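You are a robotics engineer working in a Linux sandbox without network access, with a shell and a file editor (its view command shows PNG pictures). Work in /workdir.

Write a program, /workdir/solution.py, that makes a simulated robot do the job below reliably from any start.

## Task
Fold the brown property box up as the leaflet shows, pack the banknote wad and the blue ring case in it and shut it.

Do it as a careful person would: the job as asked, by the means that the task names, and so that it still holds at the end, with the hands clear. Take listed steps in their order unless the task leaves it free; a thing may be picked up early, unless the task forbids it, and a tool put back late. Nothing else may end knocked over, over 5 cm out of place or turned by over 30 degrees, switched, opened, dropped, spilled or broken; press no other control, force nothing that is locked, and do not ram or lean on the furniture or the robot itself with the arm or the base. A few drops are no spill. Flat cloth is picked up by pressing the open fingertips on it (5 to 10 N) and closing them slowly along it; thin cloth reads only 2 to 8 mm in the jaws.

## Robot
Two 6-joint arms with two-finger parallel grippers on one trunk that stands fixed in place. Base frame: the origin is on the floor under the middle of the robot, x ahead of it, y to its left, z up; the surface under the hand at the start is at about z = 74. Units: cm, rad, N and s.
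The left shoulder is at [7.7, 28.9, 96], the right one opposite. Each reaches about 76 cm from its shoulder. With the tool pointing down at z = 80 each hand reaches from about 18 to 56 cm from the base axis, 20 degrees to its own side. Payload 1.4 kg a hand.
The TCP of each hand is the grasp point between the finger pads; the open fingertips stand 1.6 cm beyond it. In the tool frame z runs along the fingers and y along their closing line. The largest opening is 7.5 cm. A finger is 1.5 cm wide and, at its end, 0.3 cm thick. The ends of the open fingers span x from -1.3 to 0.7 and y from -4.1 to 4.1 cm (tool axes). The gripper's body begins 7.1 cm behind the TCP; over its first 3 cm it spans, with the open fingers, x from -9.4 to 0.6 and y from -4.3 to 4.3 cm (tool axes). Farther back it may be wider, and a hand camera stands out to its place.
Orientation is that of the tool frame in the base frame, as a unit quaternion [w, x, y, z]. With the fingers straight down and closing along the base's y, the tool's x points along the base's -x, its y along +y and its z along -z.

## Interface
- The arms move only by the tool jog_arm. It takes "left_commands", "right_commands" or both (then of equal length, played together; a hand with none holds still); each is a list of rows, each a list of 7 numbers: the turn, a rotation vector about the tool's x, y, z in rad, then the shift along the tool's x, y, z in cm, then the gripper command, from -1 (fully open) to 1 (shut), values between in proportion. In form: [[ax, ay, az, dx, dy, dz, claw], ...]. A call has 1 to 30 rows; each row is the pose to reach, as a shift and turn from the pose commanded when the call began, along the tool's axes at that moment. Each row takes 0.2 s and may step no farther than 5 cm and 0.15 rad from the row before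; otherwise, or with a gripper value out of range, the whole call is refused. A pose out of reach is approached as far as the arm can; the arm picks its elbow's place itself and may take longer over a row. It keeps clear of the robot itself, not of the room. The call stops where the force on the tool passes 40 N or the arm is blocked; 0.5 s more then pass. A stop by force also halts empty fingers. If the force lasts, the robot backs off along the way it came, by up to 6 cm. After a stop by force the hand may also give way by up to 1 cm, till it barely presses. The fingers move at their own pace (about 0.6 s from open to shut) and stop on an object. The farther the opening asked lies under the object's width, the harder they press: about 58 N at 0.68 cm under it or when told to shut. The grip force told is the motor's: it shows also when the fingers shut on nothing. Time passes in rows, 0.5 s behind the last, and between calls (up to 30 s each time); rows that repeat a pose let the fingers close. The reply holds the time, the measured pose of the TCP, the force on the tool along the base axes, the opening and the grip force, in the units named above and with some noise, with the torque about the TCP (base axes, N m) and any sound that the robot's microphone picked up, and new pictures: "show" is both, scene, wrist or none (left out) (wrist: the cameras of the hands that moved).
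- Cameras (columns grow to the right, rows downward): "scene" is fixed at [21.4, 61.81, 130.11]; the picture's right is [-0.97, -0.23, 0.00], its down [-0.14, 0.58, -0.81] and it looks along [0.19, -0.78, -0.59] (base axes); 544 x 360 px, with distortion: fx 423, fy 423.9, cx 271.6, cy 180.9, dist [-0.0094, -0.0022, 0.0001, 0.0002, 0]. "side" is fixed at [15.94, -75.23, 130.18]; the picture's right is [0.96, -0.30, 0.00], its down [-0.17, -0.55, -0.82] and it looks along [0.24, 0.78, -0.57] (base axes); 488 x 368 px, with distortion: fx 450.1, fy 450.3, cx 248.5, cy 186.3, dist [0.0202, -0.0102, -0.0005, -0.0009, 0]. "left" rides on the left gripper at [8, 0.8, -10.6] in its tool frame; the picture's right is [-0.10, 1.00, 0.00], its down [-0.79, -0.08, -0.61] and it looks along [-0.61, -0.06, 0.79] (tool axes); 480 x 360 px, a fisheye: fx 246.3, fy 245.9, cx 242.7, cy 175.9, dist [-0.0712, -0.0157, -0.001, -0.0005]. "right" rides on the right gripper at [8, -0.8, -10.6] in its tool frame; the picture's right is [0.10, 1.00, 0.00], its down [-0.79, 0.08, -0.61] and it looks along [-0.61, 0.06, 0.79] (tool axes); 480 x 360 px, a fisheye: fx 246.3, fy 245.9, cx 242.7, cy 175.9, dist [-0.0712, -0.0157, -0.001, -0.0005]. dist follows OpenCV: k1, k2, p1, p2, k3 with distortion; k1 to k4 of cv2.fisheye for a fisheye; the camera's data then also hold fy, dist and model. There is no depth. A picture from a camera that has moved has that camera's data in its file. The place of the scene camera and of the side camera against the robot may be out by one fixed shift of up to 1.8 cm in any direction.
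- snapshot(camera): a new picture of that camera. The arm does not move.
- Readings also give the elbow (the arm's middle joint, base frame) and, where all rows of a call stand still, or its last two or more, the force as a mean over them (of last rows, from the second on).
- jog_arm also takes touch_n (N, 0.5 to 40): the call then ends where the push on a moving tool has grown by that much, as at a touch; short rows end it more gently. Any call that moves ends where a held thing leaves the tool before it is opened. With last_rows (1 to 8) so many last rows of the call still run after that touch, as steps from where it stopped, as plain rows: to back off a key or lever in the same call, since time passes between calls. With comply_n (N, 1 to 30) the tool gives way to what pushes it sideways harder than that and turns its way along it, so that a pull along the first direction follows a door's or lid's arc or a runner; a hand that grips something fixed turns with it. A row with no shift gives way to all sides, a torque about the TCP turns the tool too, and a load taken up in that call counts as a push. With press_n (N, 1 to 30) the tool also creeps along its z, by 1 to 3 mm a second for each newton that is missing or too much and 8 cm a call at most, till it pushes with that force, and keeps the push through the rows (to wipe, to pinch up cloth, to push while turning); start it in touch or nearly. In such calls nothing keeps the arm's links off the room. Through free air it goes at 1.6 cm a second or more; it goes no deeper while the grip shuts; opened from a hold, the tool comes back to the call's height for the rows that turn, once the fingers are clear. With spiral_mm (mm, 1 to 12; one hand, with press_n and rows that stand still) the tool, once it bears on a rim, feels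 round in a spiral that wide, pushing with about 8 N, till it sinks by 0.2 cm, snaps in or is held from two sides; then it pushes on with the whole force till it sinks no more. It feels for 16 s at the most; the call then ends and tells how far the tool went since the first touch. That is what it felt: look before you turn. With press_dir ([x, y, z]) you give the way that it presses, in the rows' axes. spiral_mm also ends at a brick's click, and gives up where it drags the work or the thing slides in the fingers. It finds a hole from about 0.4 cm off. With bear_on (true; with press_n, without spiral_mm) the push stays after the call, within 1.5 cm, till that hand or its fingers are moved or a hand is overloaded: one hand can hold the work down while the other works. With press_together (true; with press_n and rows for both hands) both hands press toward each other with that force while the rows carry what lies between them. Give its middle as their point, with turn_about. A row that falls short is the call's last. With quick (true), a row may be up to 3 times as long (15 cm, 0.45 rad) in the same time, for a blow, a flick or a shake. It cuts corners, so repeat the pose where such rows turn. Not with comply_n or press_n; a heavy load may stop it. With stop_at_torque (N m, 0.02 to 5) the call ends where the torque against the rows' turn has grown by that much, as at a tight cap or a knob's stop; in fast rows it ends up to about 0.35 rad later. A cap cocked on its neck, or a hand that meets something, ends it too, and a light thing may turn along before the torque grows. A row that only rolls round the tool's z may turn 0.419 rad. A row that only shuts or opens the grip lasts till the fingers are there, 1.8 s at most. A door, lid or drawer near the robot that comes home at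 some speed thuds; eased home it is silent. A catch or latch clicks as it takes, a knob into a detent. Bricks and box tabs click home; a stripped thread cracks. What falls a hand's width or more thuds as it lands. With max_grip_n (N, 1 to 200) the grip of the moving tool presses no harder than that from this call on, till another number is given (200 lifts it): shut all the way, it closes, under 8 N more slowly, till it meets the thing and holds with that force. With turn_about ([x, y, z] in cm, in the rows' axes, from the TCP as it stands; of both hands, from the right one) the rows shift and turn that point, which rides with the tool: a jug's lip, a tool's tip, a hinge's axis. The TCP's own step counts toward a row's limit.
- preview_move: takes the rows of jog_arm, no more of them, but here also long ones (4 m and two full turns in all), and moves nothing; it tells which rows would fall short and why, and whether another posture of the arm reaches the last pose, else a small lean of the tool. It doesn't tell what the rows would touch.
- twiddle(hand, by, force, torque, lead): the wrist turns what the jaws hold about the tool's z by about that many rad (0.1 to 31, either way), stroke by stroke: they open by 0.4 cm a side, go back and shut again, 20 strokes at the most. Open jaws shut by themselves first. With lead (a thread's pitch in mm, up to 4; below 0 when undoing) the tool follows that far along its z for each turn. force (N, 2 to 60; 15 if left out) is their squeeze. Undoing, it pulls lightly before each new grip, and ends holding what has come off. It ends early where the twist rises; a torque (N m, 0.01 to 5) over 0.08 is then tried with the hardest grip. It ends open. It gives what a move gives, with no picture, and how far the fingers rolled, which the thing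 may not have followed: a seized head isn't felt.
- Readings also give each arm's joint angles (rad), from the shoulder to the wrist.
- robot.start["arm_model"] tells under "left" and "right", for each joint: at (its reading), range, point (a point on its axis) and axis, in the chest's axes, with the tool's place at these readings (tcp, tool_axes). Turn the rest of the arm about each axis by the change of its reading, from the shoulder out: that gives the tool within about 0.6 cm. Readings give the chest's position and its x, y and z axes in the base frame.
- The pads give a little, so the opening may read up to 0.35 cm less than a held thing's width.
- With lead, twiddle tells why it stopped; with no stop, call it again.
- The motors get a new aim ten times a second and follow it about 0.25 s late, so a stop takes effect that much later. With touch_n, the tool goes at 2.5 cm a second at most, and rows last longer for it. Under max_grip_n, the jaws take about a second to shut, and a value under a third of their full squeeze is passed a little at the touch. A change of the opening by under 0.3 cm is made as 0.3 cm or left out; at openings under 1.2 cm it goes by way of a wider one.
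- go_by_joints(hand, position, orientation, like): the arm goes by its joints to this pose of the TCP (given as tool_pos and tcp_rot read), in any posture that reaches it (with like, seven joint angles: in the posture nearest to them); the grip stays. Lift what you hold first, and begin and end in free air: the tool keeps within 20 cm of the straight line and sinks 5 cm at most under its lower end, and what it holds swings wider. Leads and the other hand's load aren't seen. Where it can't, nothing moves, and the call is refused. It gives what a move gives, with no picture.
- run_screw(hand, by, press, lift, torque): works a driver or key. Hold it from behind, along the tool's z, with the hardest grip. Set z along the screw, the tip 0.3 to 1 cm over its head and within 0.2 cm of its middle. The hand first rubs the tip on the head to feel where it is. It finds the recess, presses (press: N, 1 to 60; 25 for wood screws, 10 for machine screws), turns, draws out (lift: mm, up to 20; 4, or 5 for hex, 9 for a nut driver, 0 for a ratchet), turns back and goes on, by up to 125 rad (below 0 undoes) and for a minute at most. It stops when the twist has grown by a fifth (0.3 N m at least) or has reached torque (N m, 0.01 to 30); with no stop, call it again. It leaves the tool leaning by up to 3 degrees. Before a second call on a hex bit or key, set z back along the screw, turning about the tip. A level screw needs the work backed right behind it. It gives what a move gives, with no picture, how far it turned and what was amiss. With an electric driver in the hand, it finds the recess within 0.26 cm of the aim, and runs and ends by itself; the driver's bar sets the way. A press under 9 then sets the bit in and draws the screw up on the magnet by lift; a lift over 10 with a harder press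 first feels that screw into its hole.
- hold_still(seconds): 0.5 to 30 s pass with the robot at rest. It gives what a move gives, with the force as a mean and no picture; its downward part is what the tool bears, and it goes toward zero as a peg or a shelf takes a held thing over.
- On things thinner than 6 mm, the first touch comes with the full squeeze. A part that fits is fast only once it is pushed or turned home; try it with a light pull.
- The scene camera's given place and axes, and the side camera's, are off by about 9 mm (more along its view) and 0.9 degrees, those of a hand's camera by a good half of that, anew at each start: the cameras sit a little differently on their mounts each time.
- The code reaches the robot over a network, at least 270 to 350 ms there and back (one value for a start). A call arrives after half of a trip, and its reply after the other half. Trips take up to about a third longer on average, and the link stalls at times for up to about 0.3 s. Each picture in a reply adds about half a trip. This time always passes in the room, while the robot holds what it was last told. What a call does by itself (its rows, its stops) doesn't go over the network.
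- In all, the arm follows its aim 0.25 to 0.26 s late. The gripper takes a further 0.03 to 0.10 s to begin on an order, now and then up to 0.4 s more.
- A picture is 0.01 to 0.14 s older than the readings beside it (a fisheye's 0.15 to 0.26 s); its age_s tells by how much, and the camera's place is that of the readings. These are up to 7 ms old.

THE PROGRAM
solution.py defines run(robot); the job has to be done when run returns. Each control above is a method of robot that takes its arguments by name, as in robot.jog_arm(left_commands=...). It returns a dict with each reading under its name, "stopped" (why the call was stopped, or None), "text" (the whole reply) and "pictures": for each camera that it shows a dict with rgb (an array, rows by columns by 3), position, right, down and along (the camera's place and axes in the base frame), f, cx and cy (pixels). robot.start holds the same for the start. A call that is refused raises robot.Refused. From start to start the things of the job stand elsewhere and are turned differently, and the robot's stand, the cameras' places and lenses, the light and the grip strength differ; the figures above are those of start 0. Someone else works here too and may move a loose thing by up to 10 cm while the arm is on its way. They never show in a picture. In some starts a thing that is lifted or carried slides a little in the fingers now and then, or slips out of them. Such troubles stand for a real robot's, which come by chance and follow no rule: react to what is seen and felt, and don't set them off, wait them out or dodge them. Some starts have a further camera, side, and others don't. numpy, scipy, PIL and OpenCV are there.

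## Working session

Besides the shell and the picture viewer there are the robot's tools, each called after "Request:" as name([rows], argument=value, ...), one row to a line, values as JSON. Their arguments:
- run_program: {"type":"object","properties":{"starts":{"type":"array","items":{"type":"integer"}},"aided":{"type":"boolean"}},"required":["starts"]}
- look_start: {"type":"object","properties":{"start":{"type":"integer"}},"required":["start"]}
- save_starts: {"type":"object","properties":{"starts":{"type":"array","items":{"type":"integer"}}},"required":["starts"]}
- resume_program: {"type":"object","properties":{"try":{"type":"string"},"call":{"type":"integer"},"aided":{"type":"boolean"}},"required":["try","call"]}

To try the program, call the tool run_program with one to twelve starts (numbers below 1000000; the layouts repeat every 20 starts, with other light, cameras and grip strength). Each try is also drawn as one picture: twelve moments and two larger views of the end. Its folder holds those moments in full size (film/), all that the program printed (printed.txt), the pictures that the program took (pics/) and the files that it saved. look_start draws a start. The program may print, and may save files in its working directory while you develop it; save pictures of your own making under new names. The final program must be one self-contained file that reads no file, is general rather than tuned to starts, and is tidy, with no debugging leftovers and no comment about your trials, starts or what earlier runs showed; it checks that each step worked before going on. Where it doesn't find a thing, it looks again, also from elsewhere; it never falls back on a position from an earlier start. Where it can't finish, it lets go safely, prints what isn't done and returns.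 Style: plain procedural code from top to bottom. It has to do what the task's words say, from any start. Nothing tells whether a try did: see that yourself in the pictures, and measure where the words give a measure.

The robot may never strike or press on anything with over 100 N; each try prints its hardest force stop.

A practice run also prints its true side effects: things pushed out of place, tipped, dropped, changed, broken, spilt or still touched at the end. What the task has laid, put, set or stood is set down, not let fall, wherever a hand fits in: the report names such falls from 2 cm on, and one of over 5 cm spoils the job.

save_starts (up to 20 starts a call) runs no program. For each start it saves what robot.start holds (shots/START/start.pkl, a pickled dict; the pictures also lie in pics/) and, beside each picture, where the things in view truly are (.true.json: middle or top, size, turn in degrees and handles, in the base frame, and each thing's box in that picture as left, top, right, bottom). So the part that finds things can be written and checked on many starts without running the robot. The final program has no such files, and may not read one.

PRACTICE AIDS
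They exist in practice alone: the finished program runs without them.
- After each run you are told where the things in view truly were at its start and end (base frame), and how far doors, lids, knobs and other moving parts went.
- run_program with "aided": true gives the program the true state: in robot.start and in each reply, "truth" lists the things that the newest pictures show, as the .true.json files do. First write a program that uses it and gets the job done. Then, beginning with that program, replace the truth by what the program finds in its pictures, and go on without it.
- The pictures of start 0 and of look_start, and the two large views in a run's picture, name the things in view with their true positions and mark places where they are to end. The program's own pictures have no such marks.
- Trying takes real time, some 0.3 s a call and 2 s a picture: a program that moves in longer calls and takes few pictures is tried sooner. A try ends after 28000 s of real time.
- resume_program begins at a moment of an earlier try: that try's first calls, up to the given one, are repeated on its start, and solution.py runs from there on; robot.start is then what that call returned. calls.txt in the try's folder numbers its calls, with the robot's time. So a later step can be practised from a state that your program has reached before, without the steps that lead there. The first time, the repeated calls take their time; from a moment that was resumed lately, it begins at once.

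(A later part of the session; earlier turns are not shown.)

```bash
cd /workdir && cat src/a_arm.py src/b_move.py
```

```text
"""Folds a roll-end mailer box, packs the banknote wad and the ring case in it and shuts it.

Lengths are in cm. The box frame has its origin under the middle of the box's floor, with u (x) toward
the lid, v (y) to the left and z up.
"""
import re
from itertools import product

import cv2
import numpy as np
from scipy.ndimage import distance_transform_edt, map_coordinates
from scipy.optimize import least_squares
from scipy.spatial.distance import cdist
from scipy.spatial.transform import Rotation

EX, EY, EZ = np.eye(3)
HANDS = ('left', 'right')
SIDE = {'left': 1.0, 'right': -1.0}
OTHER = {'left': 'right', 'right': 'left'}
TABLE = 74.0

# All that is known of the robot and the box; filled in by begin().
S = {}


class Failed(Exception):
    """A step could not be done."""


# ---------------------------------------------------------------- geometry

def unit(v):
    v = np.asarray(v, float)
    return v / (np.linalg.norm(v, axis=-1, keepdims=True) + 1e-12)


def rot(v):
    return cv2.Rodrigues(np.asarray(v, float))[0]


def rotvec(R):
    return Rotation.from_matrix(R).as_rotvec()


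def turn(axis, deg):
    return rot(np.asarray(axis, float) * np.radians(deg))


def frame(R=np.eye(3), p=(0, 0, 0)):
    T = np.eye(4)
    T[:3, :3] = R
    T[:3, 3] = p
    return T


def inv(T):
    return frame(T[:3, :3].T, -T[:3, :3].T @ T[:3, 3])


def apply(T, P):
    return np.asarray(P, float) @ T[:3, :3].T + T[:3, 3]


def hinge(point, axis, rad):
    R = rot(np.asarray(axis, float) * rad)
    return frame(R, np.asarray(point, float) - R @ np.asarray(point, float))


def nudge(x):
    """A small motion given as three angles in degrees and a shift."""
    return frame(rot(np.radians(x[:3])), x[3:6])


def on_table(x, y, deg):
    return frame(turn(EZ, deg), [x, y, TABLE])


def place_of(T):
    return np.array([T[0, 3], T[1, 3], np.degrees(np.arctan2(T[1, 0], T[0, 0]))])


def corners(xs, ys, zs):
    return np.array([(x, y, z) for x in xs for y in ys for z in zs], float)


# ---------------------------------------------------------------- arms

LIVE = [0, 1, 3, 4, 5, 6]  # the joints that can move
TIP = 1.6  # from the TCP to the fingertips
OPEN = 7.5
# Sections of a finger: tool z, tool x of its flared edge, thickness.
FINGER = [(1.6, -0.5, 0.3), (0.3, -1.3, 0.52), (-1.5, -2.5, 0.95), (-4.5, -5.5, 2.15), (-6.3, -9.4, 2.35)]


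# Balls round the left hand (tool frame and radius), by which the robot keeps it off itself.
BALLS = np.array([[8.76, 0.86, -11.8, 1.33], [4.51, 0.3, -13.75, 0.8], [-0.8, 3, -7.6, 1.1], [-0.8, -3, -7.6, 1.1],
                  [-8.7, 3.3, -7.8, 0.8], [-8.7, -3.3, -7.8, 0.8], [-4.06, 0, -13.1, 2.55], [-1.8, 0, -4.4, 1.9],
                  [-0.2, 0, -0.9, 0.9], [-4.46, 0, -17.3, 3.5]])
SHELF = np.array([[-20, -60, 79.8], [16.7, 60, 86.1]])  # the plate that carries the arms


def load_arm(start, h):
    m = start['arm_model'][h]
    chest = np.array(start['chest position'])
    axes = Rotation.from_matrix(np.array(m['tool_axes']).T).as_matrix()
    return dict(at=np.array(m['at'])[LIVE], range=np.array(m['range'])[LIVE], axis=unit(m['axis'])[LIVE],
                point=np.array(m['point'])[LIVE] + chest, tool=frame(axes, np.array(m['tcp']) + chest))


def chain(h, q):
    """The TCP's pose, its Jacobian and a point on each joint's axis."""
    arm = S['arm'][h]
    T = np.eye(4)
    points, axes = np.empty((6, 3)), np.empty((6, 3))
    for i in range(6):
        points[i], axes[i] = apply(T, arm['point'][i]), T[:3, :3] @ arm['axis'][i]
        T = T @ hinge(arm['point'][i], arm['axis'][i], q[i] - arm['at'][i])
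    T = T @ arm['tool']
    return T, np.vstack([np.cross(axes, T[:3, 3] - points).T, axes.T]), points


def fk(h, q):
    return chain(h, q)[0]


def ik(h, T, q=None):
    """Joint angles for a TCP pose, and whether they reach it."""
    arm = S['arm'][h]
    if q is None:
        wrist = apply(T, [-4.4, 0, -16.6]) - arm['point'][0]
        bearing = np.arctan2(wrist[1], wrist[0])
        local = rot(-bearing * EZ) @ T[:3, :3]
        n = np.cross(local[:, 2], EY)
        roll = np.arctan2(local[:, 1] @ n, -local[:, 0] @ n)
        q = [-SIDE[h] * bearing, 0.8, 1.4, 0.7, 1.57, -SIDE[h] * roll]
    q = np.array(q, float)
    for _ in range(40):
        F, J, _ = chain(h, q)
        error = np.r_[T[:3, 3] - F[:3, 3], 20 * rotvec(T[:3, :3] @ F[:3, :3].T)]
        if np.linalg.norm(error) < 2e-3:
            return q, True
        J[3:] *= 20
        step = np.linalg.solve(J.T @ J + 0.05 * np.eye(6), J.T @ error)
        q += step * min(1.0, 0.4 / np.abs(step).max())
        q[2] = max(q[2], 0.02)
    return q, False


def hand_pieces(h, gap):
    """The hand as convex pieces in the tool frame: fingers, body, motor, camera."""
    pieces = []
    for s in (1, -1):
        cuts = [corners((x, 0.6), (s * gap / 2, s * (gap / 2 + t)), (z,)) for z, x, t in FINGER]
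        pieces += [np.vstack(pair) for pair in zip(cuts, cuts[1:])]
    return pieces + [corners((-9.4, 0.6), (-4.5, 4.5), (-10.1, -6.3)), corners((-7.6, -1.2), (-3.2, 3.2), (-20, -10.1)),
                     corners((7, 10.5), SIDE[h] * 0.8 + np.array([-1.6, 1.6]), (-13.5, -10))]


def balls(h, q):
    """Centres and radii of balls round the hand (the first nine), the wrist and the forearm."""
    T, J, P = chain(h, q)
    axis = J[3:, 4] * np.sign(J[3:, 4] @ (P[4] - P[3]))
    centres = np.vstack([apply(T, BALLS[:, :3] * [1, SIDE[h], 1]), P[4] + 3 * axis, P[4] - axis, P[3],
                         0.75 * P[3] + 0.25 * P[2], (P[3] + P[2]) / 2])
    return centres, np.r_[BALLS[:, 3], 3.7, 3.6, 5, 3.5, 3.5]


def off_block(P, low, high):
    """Distances of points from a block."""
    return np.linalg.norm(np.maximum(0, np.maximum(low - P, P - high)), axis=-1)


def off_hand(h, gap, P):
    """Distances of points (tool frame) from the hand."""
    zs, flares, thicknesses = np.array(FINGER[::-1]).T
    x, y, z = P[:, 0], np.abs(P[:, 1]) - gap / 2, np.clip(P[:, 2], zs[0], zs[-1])
    across = np.maximum(0.7 * (np.interp(z, zs, flares) - x), x - 0.6)
    through = np.maximum(-y, y - np.interp(z, zs, thicknesses))
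    fingers = np.linalg.norm(np.maximum(0, [across, through, np.abs(P[:, 2] - z)]), axis=0)
    return np.min([fingers] + [off_block(P, piece.min(0), piece.max(0)) for piece in hand_pieces(h, gap)[-3:]], axis=0)


def hand_points(h, gap):
    """Points along the edges of the hand's pieces, in the tool frame."""
    return np.vstack([np.linspace(piece[i], piece[i + step], 2 + int(np.linalg.norm(piece[i + step] - piece[i]) / 2))
                      for piece in hand_pieces(h, gap) for step in (1, 2, 4) for i in range(8) if not i & step])


# ---------------------------------------------------------------- motion

# Per joint: how far the motor and the link behind it give (rad per N m), and the lag from friction, sag and play (rad).
GIVE = 1 / np.array([80.0, 75.0, 80.0, 10.0, 11.0, 10.0])
FLEX = 1 / np.array([800.0, 800.0, 800.0, 110.0, 110.0, 110.0])
DRAG = np.array([4.0, 12.0, 8.0, 6.0, 8.0, 6.5]) / 1000
SAG = np.array([-0.5, 1.0, -4.5, 1.3, -1.3, -0.5]) / 1000
PLAY = np.array([2.5, 0, 0, 0, 0, 0]) / 1000
DETOURS = [(0, 0, 0), (0, 0, 5), (0, 7, 3), (-4, 3, 8), (0, 15, 6), (0, 8, 15)]


def read_pose(h):
    w, x, y, z = S['now'][h + '_tcp_rot']
    return frame(Rotation.from_quat([x, y, z, w]).as_matrix(), S['now'][h + '_tool_pos'])


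def joints(h):
    """The joint angles as read, less the play and the flexing that the motors do not see."""
    return np.array(S['now'][h + '_joint angles'])[LIVE] - PLAY * S['way'][h] - FLEX * S['torque'][h]


def stand(h, error):
    """An arm's error is 6 joint offsets in degrees and a nudge of its foot; this is the nudge."""
    foot = S['arm'][h]['point'][0]
    return frame(p=foot) @ nudge(error[6:]) @ frame(p=-foot)


def true_pose(h, q, error=None):
    error = (error or S['error'])[h]
    return stand(h, error) @ fk(h, q + np.radians(error[:6]))


def tool(h):
    return true_pose(h, joints(h))


def tip(h):
    """Where the point between the fingertips is, in the box frame."""
    return apply(inv(S['box']) @ tool(h), [0, 0, TIP])


def gap_of(h):
    return S['now'][h + '_finger_gap']


def aim(z, x):
    """The orientation with the fingers along z and the camera toward x."""
    z = unit(z)
    x = unit(np.asarray(x, float) - z * (z @ np.asarray(x, float)))
    return np.column_stack([x, np.cross(z, x), z])


def at(p, R, gap=0.0, push=(0, 0, 0), base=None):
    """A waypoint: fingertip point, orientation, opening and push (N), given in the box frame or in base."""
    B = S['box'] if base is None else base
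    return apply(B, p), B[:3, :3] @ R, float(gap), B[:3, :3] @ np.asarray(push, float)


def tcp(point):
    p, R = point[:2]
    return frame(R, p - TIP * R[:, 2])


def waypoint(T, gap):
    return apply(T, [0, 0, TIP]), T[:3, :3], gap, np.zeros(3)


def posture(h, point, q=None):
    """The joint readings at a waypoint, and the least distance to a joint's end (negative: out of reach)."""
    q, reached = ik(h, inv(stand(h, S['error'][h])) @ tcp(point), q)
    q = q - np.radians(S['error'][h][:6])
    low, high = S['arm'][h]['range'].T
    return q, np.minimum(q - low, high - q).min() if reached else -1.0


def reaches(h, point, room=0.04):
    return posture(h, point)[1] > room


def mix(a, b, s):
    return (a[0] + s * (b[0] - a[0]), a[1] @ rot(s * rotvec(a[1].T @ b[1])),
            a[2] + s * (b[2] - a[2]), a[3] + s * (b[3] - a[3]))


def resync(h, gap):
    S['cmd'][h] = read_pose(h)
    S['want'][h] = waypoint(tool(h), gap)


def commands(h, path):
    """The poses to command so that the soft, rubbing joints follow the path and push as it asks."""
    q, _ = posture(h, S['want'][h], joints(h))
    limits = S['arm'][h]['range']
    way = S['way'][h]
    plan = []
    for point in path:
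        before, (q, room) = q, posture(h, point, q)
        if room < -0.1:
            raise Failed(f'the {h} hand cannot reach {np.round(point[0])}')
        way = np.clip(way + (q - before) / 0.002, -1, 1)
        torque = chain(h, q)[1].T @ np.r_[point[3], np.cross(TIP * point[1][:, 2], point[3])] / 100
        order = q + way * (DRAG + PLAY) + SAG + torque * (GIVE + FLEX)
        plan.append((fk(h, np.clip(order, limits[:, 0] + 0.01, limits[:, 1] - 0.01)), point[2], way, torque))
    return plan


def play(paths, **options):
    """Moves the hands along paths of equal length."""
    plans = {h: commands(h, path) for h, path in paths.items()}
    slips = 0
    while any(plans.values()):
        plans = split_rows(plans)
        for h, plan in plans.items():
            moves = [(inv(S['cmd'][h]) @ T, gap) for T, gap, _, _ in plan[:30]]
            options[h + '_commands'] = [np.r_[rotvec(D[:3, :3]), D[:3, 3], np.clip(1 - 2 * gap / OPEN, -1, 1)].tolist()
                                        for D, gap in moves]
        S['now'] = S['robot'].jog_arm(**options)
        S['heard'] += S['now']['text']
        options.pop('max_grip_n', None)
        for h, plan in plans.items():
            S['cmd'][h], _, S['way'][h], S['torque'][h] = plan[:30][-1]
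            S['want'][h] = paths[h][-1]
        if not S['now']['stopped'] and 'out of reach' not in S['now']['text']:
            plans = {h: plan[30:] for h, plan in plans.items()}
            continue
        S['adrift'] = set(HANDS)
        slips += 1
        slipped = 'left the tool' in S['now']['text']
        dropped = [h for h in plans if slipped and S['hold'][h] in ITEMS]
        if dropped or not slipped or slips > 3:
            S['hold'].update(dict.fromkeys(dropped))
            for h in HANDS:
                resync(h, S['want'][h][2])
            raise Failed('it slipped from the fingers' if slipped else 'a move was cut short')
        # Card that springs out from between the fingers stops both hands; they take up their work again.
        done = int(re.search(r'row (\d+)', S['now']['stopped'])[1]) - 1
        count = len(next(iter(plans.values()))) - done
        S['cmd'] = {h: read_pose(h) for h in HANDS}
        paths = {h: [S['want'][h]] for h in HANDS}
        plans = {h: plans[h][done:] if h in plans else commands(h, paths[h]) * count for h in HANDS}


def go(ways, step=1.0, rest=1, **options):
    """Walks each hand through its waypoints, in straight lines and in step with the other."""
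    paths = {h: [] for h in ways}
    here = {h: S['want'][h] for h in ways}
    for points in zip(*ways.values()):
        goal = dict(zip(ways, points))
        rows = 1
        for h in ways:
            a, b = here[h], goal[h]
            rows = max(rows, np.linalg.norm(b[0] - a[0]) / step, abs(b[2] - a[2]) / (2 * step),
                       np.linalg.norm(rotvec(a[1].T @ b[1])) / min(0.1, 0.15 * step) + np.linalg.norm(b[3] - a[3]) / 4)
        rows = int(np.ceil(rows))
        for h in ways:
            paths[h] += [mix(here[h], goal[h], (i + 1) / rows) for i in range(rows)]
        here = goal
    return play({h: paths[h] + [here[h]] * rest for h in ways}, **options)


def swing(ways, rest=1, **options):
    """Takes each hand through free air to its waypoints, turning the joints evenly."""
    paths = {}
    for h, points in ways.items():
        paths[h] = []
        q, _ = posture(h, S['want'][h], joints(h))
        for point in points:
            goal, room = posture(h, point)
            if room < -0.1:
                raise Failed(f'the {h} hand cannot reach {np.round(point[0])}')
            poses = [fk(h, q + s * (goal - q)) for s in np.linspace(0, 1, 7)]
            rate = max(max(np.linalg.norm(b[:3, 3] - a[:3, 3]) / 3.2, np.linalg.norm(rotvec(a[:3, :3].T @ b[:3, :3])) / 0.1)
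                       for a, b in zip(poses, poses[1:]))
            for s in np.linspace(0, 1, int(6 * rate) + 2)[1:]:
                paths[h].append(waypoint(true_pose(h, q + s * (goal - q)), point[2]))
            q = goal
    count = max(map(len, paths.values())) + rest
    return play({h: path + path[-1:] * (count - len(path)) for h, path in paths.items()}, **options)


def home(h):
    return at([29, SIDE[h] * 31, TABLE + 15], aim(-EZ, [-0.7, SIDE[h], 0]), OPEN, base=np.eye(4))


def begin(robot):
    start = robot.start
    S.clear()
    S.update(robot=robot, now=start, heard='', cmd={}, want={}, adrift=set(), views=[], places=[], tips={}, bright={}, items={},
             packed={}, studied=False, hold=dict.fromkeys(HANDS),
             arm={h: load_arm(start, h) for h in HANDS}, way={h: np.zeros(6) for h in HANDS},
             torque={h: np.zeros(6) for h in HANDS},
             error={h: np.zeros(12) for h in HANDS}, slip={name: np.zeros(6) for name in start['pictures']},
             fold={name: 0.0 for name in PANELS})
    S['mount'] = {h: inv(read_pose(h)) @ given_pose(start['pictures'][h]) for h in HANDS}
    for h in HANDS:
        resync(h, gap_of(h))


def split_rows(plans):
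    """Puts rows in between wherever one would be longer than the robot allows."""
    rows = {h: [] for h in plans}
    here = dict(S['cmd'])
    for row in zip(*plans.values()):
        moves = [inv(here[h]) @ order[0] for h, order in zip(plans, row)]
        parts = 1 + int(max(max(np.linalg.norm(D[:3, 3]) / 4.8, np.linalg.norm(rotvec(D[:3, :3])) / 0.14) for D in moves))
        for h, order, D in zip(plans, row, moves):
            rows[h] += [(here[h] @ frame(rot(s * rotvec(D[:3, :3])), s * D[:3, 3]),) + order[1:]
                        for s in np.arange(1, parts + 1) / parts]
            here[h] = order[0]
    return rows


def felt(h):
    """The force (N, box frame) with which the fingertips push, from how far the joints lag their orders."""
    read = np.array(S['now'][h + '_joint angles'])[LIVE]
    lag = ik(h, S['cmd'][h], read)[0] - ik(h, read_pose(h), read)[0] - SAG - S['way'][h] * DRAG
    T, J, _ = chain(h, read)
    arms = (J[:3] + np.cross(J[3:].T, TIP * T[:3, 2]).T).T / 100
    return S['box'][:3, :3].T @ np.linalg.lstsq(arms * (GIVE / DRAG)[:, None], lag / DRAG, rcond=None)[0]


def clearances(h, q, gap, things, other):
    """How far the hand and arm keep from the other arm, the robot's plate, the table and each cloud of points."""
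    centres, radii = balls(h, q)
    T, pieces = true_pose(h, q), np.array(hand_pieces(h, gap))
    wrist = apply(stand(h, S['error'][h]), centres[9:])
    return np.array([(cdist(centres, other[0]) - radii[:, None] - other[1]).min(),
                     (off_block(centres, *SHELF) - radii).min(),
                     min(apply(T, pieces)[..., 2].min(), (wrist[:, 2] - radii[9:]).min()) - TABLE]
                    + [min(off_hand(h, gap, apply(inv(T), cloud)).min(), (cdist(cloud, wrist) - radii[9:]).min())
                       for cloud in things])


def in_the_way(h):
    """Clouds of points on a hand, the box and its surroundings, and balls round that hand's arm."""
    return [apply(tool(h), hand_points(h, gap_of(h))), obstacles(), surroundings()], balls(h, joints(h))


def roomy(h, point):
    """Whether a hand reaches a waypoint and is clear there of the robot and the things round the box."""
    q, room = posture(h, point)
    return room > 0.04 and clearances(h, q, point[2], *in_the_way(OTHER[h]))[[0, 1, 3, 5]].min() > 1.5


def travel(h, goal, rest=0):
    """Takes a hand through free air to a waypoint, round the other arm and the things on the table."""
    here, (things, other) = S['want'][h], in_the_way(OTHER[h])
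    ends = [clearances(h, posture(h, point)[0], point[2], things, other) for point in (here, goal)]
    need = np.minimum(np.minimum(*ends), 2.0) - 0.3
    routes = []
    for first, second in sorted(product(DETOURS, repeat=2), key=lambda pair: np.linalg.norm(pair, axis=1).sum()):
        route = [(p + np.multiply(shift, [1, SIDE[h], 1]), R, gap, np.zeros(3))
                 for (p, R, gap, _), shift in ((here, first), (goal, second)) if any(shift)] + [goal]
        if all(reaches(h, point, 0) for point in route[:-1]):
            stops = [np.r_[posture(h, point)[0], point[2]] for point in [here] + route]
            spare = min((clearances(h, q, b[6], things, other) - need).min()
                        for a, b in zip(stops, stops[1:]) for q in np.linspace(a[:6], b[:6], 3 + int(np.abs(b - a)[:6].max() / 0.1)))
            routes.append((spare, route))
            if spare >= 0:
                break
    spare, route = max(routes, key=lambda option: option[0])
    if spare < 0: note('tight route', h, spare, need)
    if spare < -1.5:
        raise Failed(f'the {h} hand has no clear way')
    swing({h: route}, rest=rest)
    if h in S['adrift']:
        x, y, z, w = Rotation.from_matrix(S['cmd'][h][:3, :3]).as_quat().tolist()
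        S['now'] = S['robot'].go_by_joints(hand=h, position=S['cmd'][h][:3, 3].tolist(), orientation=[w, x, y, z],
                                           like=list(S['now'][h + '_joint angles']))
        S['adrift'].remove(h)
```

```bash
cd /workdir && cat src/c_see.py
```

```text
# ---------------------------------------------------------------- the box

CARD = 0.15
DEEP, WIDE, HIGH = 4.86, 8.58, 5.0  # half depth, half width and height of the box
EAR, WING = 8.35, 7.8  # v of the creases of the ears and the lid's wings
LID = 9.47


def both_halves(half):
    return half + [(u, -v) for u, v in half[::-1] if v]


def list_panels():
    """name: (parent, point on the crease, its axis, outline), all on the flat blank."""
    panels = {
        'floor': (None, (DEEP, 0), EY, both_halves([(-DEEP, WIDE), (DEEP, WIDE)])),
        'front': ('floor', (-DEEP, 0), EY, both_halves([(-8.8, 0), (-9.1, 0.7), (-9.86, 1), (-9.86, EAR), (-DEEP, EAR)])),
        'back': ('floor', (DEEP, 0), -EY, both_halves([(DEEP, EAR), (9.86, EAR)])),
        'lid': ('back', (9.86, 0), -EY, both_halves([(9.86, WING), (19.33, WING)])),
        'tuck': ('lid', (19.33, 0), -EY, both_halves([(19.33, 7.35), (22.2, 7.35), (22.9, 7.15), (23.6, 6.5), (23.85, 5.7)]))}
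    ear = [(5.1, EAR), (5.1, 12.4), (5.5, 12.8), (8.1, 12.8), (9.65, 10.2), (9.65, EAR)]
    wing = [(10.1, WING), (10.2, 8.5), (10.9, 9.75), (12.4, 11.05), (14.1, 12.0), (17.38, 12.0), (18.93, WING)]
    for h in HANDS:
        s = SIDE[h]
        for name, parent, v, outline in [
                ('outer', 'floor', WIDE, [(-4.9, WIDE), (-4.9, 13.58), (4.9, 13.58), (4.9, WIDE)]),
                ('top', h + ' outer', 13.58, [(-4.62, 13.58), (-4.62, 14.05), (4.62, 14.05), (4.62, 13.58)]),
                ('inner', h + ' top', 14.05, [(-4.62, 14.05), (-4.33, 18.85), (4.33, 18.85), (4.62, 14.05)]),
                ('front ear', 'front', EAR, [(-u, v) for u, v in ear[::-1]]),
                ('back ear', 'back', EAR, ear),
                ('wing', 'lid', WING, wing)]:
            panels[f'{h} {name}'] = (parent, (0, s * v), s * EX, [(a, s * b) for a, b in outline[::int(s)]])
    return {name: (parent, np.r_[point, CARD], axis, np.c_[outline, np.full(len(outline), CARD / 2)])
            for name, (parent, point, axis, outline) in panels.items()}


PANELS = list_panels()


def panel_poses(fold):
    poses = {None: np.eye(4)}
    for name, (parent, point, axis, _) in PANELS.items():
        poses[name] = poses[parent] @ hinge(point, axis, np.radians(fold[name]))
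    return poses


def rim(outline, spacing=0.4):
    """Points along a closed outline that runs clockwise, and the way it runs there."""
    points, ways = [], []
    for a, b in zip(outline, np.roll(outline, -1, 0)):
        length = np.linalg.norm(b - a)
        if length > 1:
            for s in np.linspace(0.3, length - 0.3, int(length / spacing)):
                points.append(a + s * (b - a) / length)
                ways.append((b - a) / length)
    return np.array(points).reshape(-1, 3), np.array(ways).reshape(-1, 3)


def blank_rim():
    """The rim of the flat blank, where bare table lies beside it."""
    outlines = [panel[3] for panel in PANELS.values()]
    points, ways = (np.vstack(part) for part in zip(*map(rim, outlines)))
    free = [all(cv2.pointPolygonTest(o[:, :2].astype(np.float32), (u, v), False) < 0 for o in outlines)
            for u, v, _ in points + 0.5 * np.cross(EZ, ways)]
    return points[free] + CARD / 2 * EZ, ways[free]


BLANK_RIM = blank_rim()


# ---------------------------------------------------------------- pictures

def given_pose(picture):
    axes = np.array([picture['right'], picture['down'], picture['along']]).T
    return frame(Rotation.from_matrix(axes).as_matrix(), picture['position'])


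def camera_pose(view, error=None, slip=None):
    name = view['name']
    slip = nudge((slip or S['slip'])[name])
    if name not in HANDS:
        return view['given'] @ slip
    return true_pose(name, view['joints'][name], error) @ S['mount'][name] @ slip


def project(view, T, P):
    """Pixels of the points P in a camera at T; far off the picture for points it cannot see."""
    x, y, z = np.moveaxis((np.asarray(P, float) - T[:3, 3]) @ T[:3, :3], -1, 0)
    k = view['dist']
    r = np.hypot(x, y) + 1e-12
    angle = np.arctan2(r, z)
    if view['fisheye']:
        t2 = np.minimum(angle, 1.25) ** 2
        d = angle * (1 + t2 * (k[0] + t2 * (k[1] + t2 * (k[2] + t2 * k[3]))))
    else:
        d = np.tan(np.minimum(angle, 1.4))
        r2 = np.minimum(d * d, 1.0)
        d = d * (1 + r2 * (k[0] + r2 * (k[1] + r2 * k[4])))
    return np.stack([d * x / r, d * y / r], -1) * view['focal'] + view['centre']


def sample(image, pixels, order=1):
    return map_coordinates(image, [pixels[..., 1], pixels[..., 0]], order=order)


def make_view(name, picture):
    """A picture with its lens, the robot's posture, its hue (higher on card than on wood) and where that is warm."""
    rgb = cv2.GaussianBlur(np.asarray(picture['rgb'], np.float32), (0, 0), 0.7)
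    red, green, blue = np.moveaxis(rgb, -1, 0)
    hue = (green - blue / 2) / (np.abs(red - blue / 2) + 3)
    warm = (red - blue > 25) & (red - blue > 0.17 * red)
    return dict(name=name, given=given_pose(picture), fisheye=picture.get('model') == 'fisheye',
                dist=np.r_[picture.get('dist', []), np.zeros(5)], centre=np.array([picture['cx'], picture['cy']]),
                focal=np.array([picture['f'], picture.get('fy', picture['f'])]),
                joints={h: joints(h) for h in HANDS}, gaps={h: gap_of(h) for h in HANDS}, rgb=rgb, hue=hue,
                wood=np.percentile(np.r_[hue[warm & (hue > 0.4)], 0.6], 40), warm=cv2.erode(warm.astype(np.uint8), np.ones((3, 3))))


def look(*names):
    return [make_view(name, S['robot'].snapshot(camera=name)['pictures'][name]) for name in names]


def unhidden(view):
    """1 where neither hand nor arm can be in the picture."""
    T = camera_pose(view)
    mask = np.ones(view['hue'].shape, np.uint8)
    for h in HANDS:
        pose, points = true_pose(h, view['joints'][h]), apply(stand(h, S['error'][h]), chain(h, view['joints'][h])[2])
        pieces = [apply(pose, piece) for piece in hand_pieces(h, view['gaps'][h])]
        if h == view['name']:
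            pieces = pieces[:-2]
        else:
            ball = corners(*[(-3.2, 3.2)] * 3)
            pieces += [np.vstack([a + ball, b + ball]) for a, b in zip(points[1:4], points[2:5])]
            pieces.append(apply(pose, corners((-1, 8), (-1, 1), (-15, -12))))
        for piece in pieces:
            pixels = project(view, T, piece)
            if ((piece - T[:3, 3]) @ T[:3, 2]).min() > 0.5:
                cv2.fillConvexPoly(mask, cv2.convexHull(pixels.round().astype(np.int32)), 0)
    return cv2.erode(mask, np.ones((7, 7)))


def plan_view(view, image, origin, size, pitch, z=TABLE):
    """The image laid on a level plane; rows run along y, columns along x."""
    x, y = np.meshgrid(origin[0] + pitch * np.arange(size[0]), origin[1] + pitch * np.arange(size[1]))
    pixels = project(view, camera_pose(view), np.stack([x, y, np.full(x.shape, z)], -1))
    return cv2.remap(image.astype(np.float32), pixels.astype(np.float32), None, cv2.INTER_LINEAR)


# ---------------------------------------------------------------- the flat blank, which also calibrates the arms

AREA = ((0.0, -70.0), (200, 280), 0.5)  # origin, size and pitch of the map on which things are sought
SURVEY = [(30, 20, 5, 0), (37, 22, 30, 5), (37, 34, 25, -15), (34, 13, 20, 0)]  # x, y, pitch and yaw of the hands


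def usable(view):
    """1 where the picture may show wood or card."""
    red, _, blue = np.moveaxis(view['rgb'], -1, 0)
    return cv2.erode(((red > 35) & (red > blue + 10) | (red > 200)).astype(np.uint8), np.ones((5, 5))) * unhidden(view)


def card_map(view):
    """A map of the table whose sum over any area is the length of that area's rim at which wood gives way to card."""
    hue = plan_view(view, view['hue'], *AREA)
    valid = (plan_view(view, usable(view), *AREA) > 0.99) & (hue > 0.4)
    valid = cv2.erode(valid.astype(np.uint8), np.ones((5, 5)))
    slope = np.array(np.gradient(cv2.GaussianBlur(np.clip(hue, 0.4, 1), (0, 0), 1.5)))
    dy, dx = slope / np.hypot(np.hypot(*slope), 0.015) * valid
    return -np.gradient(dy, axis=0) - np.gradient(dx, axis=1)


def match_blank(cards, angles, near=None):
    """How well (up to 1) the blank's rim fits these maps, which may disagree a little, and at what place (x, y, degrees)."""
    (x0, y0), _, pitch = AREA
    best = (-np.inf, None)
    for angle in angles:
        shape = np.zeros((121, 121), np.float32)
        for panel in PANELS.values():
            cv2.fillPoly(shape, [((panel[3] @ turn(EZ, angle).T)[:, :2] / pitch + 60).round().astype(np.int32)], 1)
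        scores = [cv2.filter2D(card, -1, shape / np.hypot(*np.gradient(shape)).sum(), borderType=cv2.BORDER_CONSTANT) for card in cards]
        score = np.mean([0.9 * cv2.dilate(one, np.ones((11, 11))) + 0.1 * one for one in scores], axis=0)
        y, x = np.indices(score.shape) * pitch + np.array([y0, x0])[:, None, None]
        if near is not None:
            score[np.hypot(x - near[0], y - near[1]) > 12] = -np.inf
        k = np.unravel_index(score.argmax(), score.shape)
        if score[k] > best[0]:
            best = (score[k], np.array([x[k], y[k], angle]))
    return best


def rim_edges(view, T, mask, span):
    """For the rim's points: the nearby step from card to wood, the normal in the picture, whether one is found."""
    points, ways = BLANK_RIM
    pixels = project(view, T, points)
    along = unit(project(view, T, points + 0.01 * ways) - pixels)
    normals = np.c_[along[:, 1], -along[:, 0]]
    steps = np.arange(-span - 2, span + 2.1, 0.5)
    lines = pixels[:, None] + steps[None, :, None] * normals[:, None]
    hue = sample(view['hue'], lines)
    drop = (hue[:, :-4] - hue[:, 4:]) * sample(mask, lines, 0)[:, 2:-2]
    i, k = np.arange(len(points)), drop[:, 1:-1].argmax(1) + 1
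    before, peak, after = drop[i, k - 1], drop[i, k], drop[i, k + 1]
    found = (peak > 0.03) & (before > 0) & (after > 0) & (hue[i, k + 4] > 0.35)
    shift = steps[k + 2] + 0.25 * np.clip((after - before) / (2 * peak - before - after + 1e-9), -1, 1)
    return pixels + shift[:, None] * normals, normals, found


def fit_blank(view, T, spans):
    """The camera's pose in the blank's frame, with its weights, or None where the rim is not seen well."""
    mask = usable(view)
    for span in spans:
        edges, normals, found = rim_edges(view, T, mask, span)
        if found.sum() < 60:
            return None

        def misfit(x):
            off = ((project(view, T @ nudge(x), BLANK_RIM[0][found]) - edges[found]) * normals[found]).sum(1)
            return np.r_[off, 0.1 * x]
        fit = least_squares(misfit, np.zeros(6), loss='cauchy', f_scale=span / 5, max_nfev=20)
        T = T @ nudge(fit.x)
    close = np.abs(fit.fun[:-6]) < 1.0
    if close.sum() < 60 or close.mean() < 0.7:
        return None
    spread = 1.5 * np.linalg.inv(fit.jac.T @ fit.jac) + np.diag([0.1] * 3 + [0.05] * 3) ** 2
    return T, np.linalg.cholesky(np.linalg.inv(spread)).T


def note_fingertips(view):
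    """Finds the open fingertips, dark against the brightest background that the hand's camera has had."""
    h = view['name']
    bright = S['bright'][h] = np.maximum(S['bright'].get(h, 0), view['rgb'][..., 0])
    S['tips'][h] = []
    for s in (1, -1):
        point = np.array([0.6, s * 3.9, 1.52])
        x, y = project(view, S['mount'][h], point).round().astype(int)
        patch = cv2.resize(bright[y - 28:y + 28, x - 28:x + 28], None, fx=4, fy=4, interpolation=cv2.INTER_LINEAR)
        dark, light = np.percentile(patch, [2, 70])
        count, labels = cv2.connectedComponents((patch < (dark + light) / 2).astype(np.uint8))
        rows, columns = np.nonzero(labels == np.bincount(labels[-1], minlength=2)[1:].argmax() + 1)
        if count > 1 and dark < 0.65 * light and rows.min() > 8 and np.ptp(columns[rows < rows.min() + 20]) < 48:
            apex = np.array([columns[rows < rows.min() + 6].mean(), rows.min()])
            S['tips'][h].append((point, (apex + 0.5) / 4 - 0.5 + [x - 28, y - 28]))


def calibrate():
    """Fits the arms' errors, the cameras' mounts and the blank's places to all the views of the flat blank."""
    names = list(S['slip'])
    lens = {view['name']: view for view in S['views']}
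    spread = np.concatenate([[0.5, 0.6, 0.7, 2.5, 2.5, 2.5, 0.5, 0.5, 0.3, 1, 1, 0.5]] * 2
                            + [[0.35] * 6 if name in HANDS else [0.7] * 3 + [1.2] * 3 for name in names])

    def unpack(x):
        errors, slips, places = np.split(x, [24, len(spread)])
        return dict(zip(HANDS, errors.reshape(2, 12))), dict(zip(names, slips.reshape(-1, 6))), list(places.reshape(-1, 3))

    def misfit(x):
        error, slip, places = unpack(x)
        parts = [0.7 * x[:len(spread)] / spread]
        for view in S['views']:
            D = inv(on_table(*places[view['place']]) @ view['fit']) @ camera_pose(view, error, slip)
            parts.append(view['weights'] @ np.r_[np.degrees(cv2.Rodrigues(D[:3, :3])[0][:, 0]), D[:3, 3]])
        for h in sorted(set(S['tips']) & set(lens)):
            parts += [(project(lens[h], S['mount'][h] @ nudge(slip[h]), point) - pixel) / 0.7 for point, pixel in S['tips'][h]]
        return np.concatenate(parts)
    x = np.concatenate([S['error'][h] for h in HANDS] + [S['slip'][name] for name in names] + S['places'])
    fit = least_squares(misfit, x, loss='soft_l1', f_scale=2, max_nfev=20, ftol=1e-3)
    postures = {h: posture(h, S['want'][h], joints(h))[0] for h in HANDS}
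    S['error'], S['slip'], S['places'] = unpack(fit.x)
    S['box'] = on_table(*S['places'][-1])
    for h in HANDS:
        S['want'][h] = waypoint(true_pose(h, postures[h]), S['want'][h][2])
    note('calibrate', len(S['views']), np.sqrt(np.mean(fit.fun ** 2)), S['places'][-1], {h: len(t) for h, t in S['tips'].items()})


def add_view(view, tolerance=2.0):
    """Fits the flat blank in a view and keeps the result for calibrate(). Farther off than the tolerance, it has moved."""
    place = S['places'][-1]
    spans = np.maximum(3, (1.0 if view['name'] in HANDS else 0.5) * np.array([24, 16, 10, 6, 4, 3]))
    if view['name'] in HANDS and view['gaps'][view['name']] > OPEN - 0.1:
        note_fingertips(view)
    fit = tolerance <= 2 and fit_blank(view, inv(on_table(*place)) @ camera_pose(view), spans)
    if not fit:
        rough = match_blank([card_map(view)], place[2] + np.arange(-36, 37, 3), place)[1]
        fit = fit_blank(view, inv(on_table(*rough)) @ camera_pose(view), spans)
    if not fit:
        return False
    seen = camera_pose(view) @ inv(fit[0])
    if abs(seen[2, 3] - TABLE) > tolerance + 1:
        return False
    if np.linalg.norm(place_of(inv(seen) @ on_table(*place)) * [1, 1, 0.25]) > tolerance:
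        note('BLANK MOVED', place, place_of(seen))
        S['places'].append(place_of(seen))
        S['box'] = on_table(*place_of(seen))
    kept = {key: value for key, value in view.items() if key not in ('rgb', 'hue', 'warm')}
    S['views'].append(dict(kept, fit=fit[0], weights=fit[1], place=len(S['places']) - 1))
    return True


def find_blank():
    """Looks over the table from several places until the blank is found. Gives the views."""
    views = [make_view(name, picture) for name, picture in S['now']['pictures'].items()] + survey(0)
    for k in range(1, len(SURVEY)):
        views += survey(k)
        score, place = match_blank([card_map(view) for view in views], range(-180, 180, 5))
        note('blank', score, place)
        S['places'], S['views'] = [place], []
        if score > 0.2 and sum([add_view(view, 9) for view in views]) >= 3:
            calibrate()
            return views
    raise Failed('the flat box was not found')


def study_blank(poses):
    """Views the flat blank from several poses of each hand and calibrates on them."""
    for h in HANDS:
        mirror = np.array([1, SIDE[h], 1])
        travel(OTHER[h], home(OTHER[h]))
        for p, z, x in poses:
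            point = at(p * mirror, aim(z * mirror, x * mirror), OPEN, base=frame(p=S['box'][:3, 3]))
            if roomy(h, point):
                travel(h, point, rest=2)
                seen = add_view(look(h)[0])
                if not seen: note('study failed', h, p)
    calibrate()


def obstacles():
    """Points on the box as it stands."""
    poses = panel_poses(S['fold'])
    return np.vstack([apply(S['box'] @ poses[name], np.vstack([outline, rim(outline, 1.5)[0], outline.mean(0)]))
                      for name, (_, _, _, outline) in PANELS.items()])


def survey(k):
    """Pictures of the table from all cameras, with the hands at the k-th place to look from."""
    x, y, pitch, yaw = SURVEY[k]
    points = {h: at([x, SIDE[h] * y, TABLE + 22], grip(h, 'near', 0, pitch, yaw), OPEN, base=np.eye(4)) for h in HANDS}
    if 'leaflet' in S:
        for h in HANDS:
            travel(h, points[h], rest=2)
    else:
        swing({h: [points[h]] for h in HANDS}, rest=2)
    return look(*S['slip'])
```

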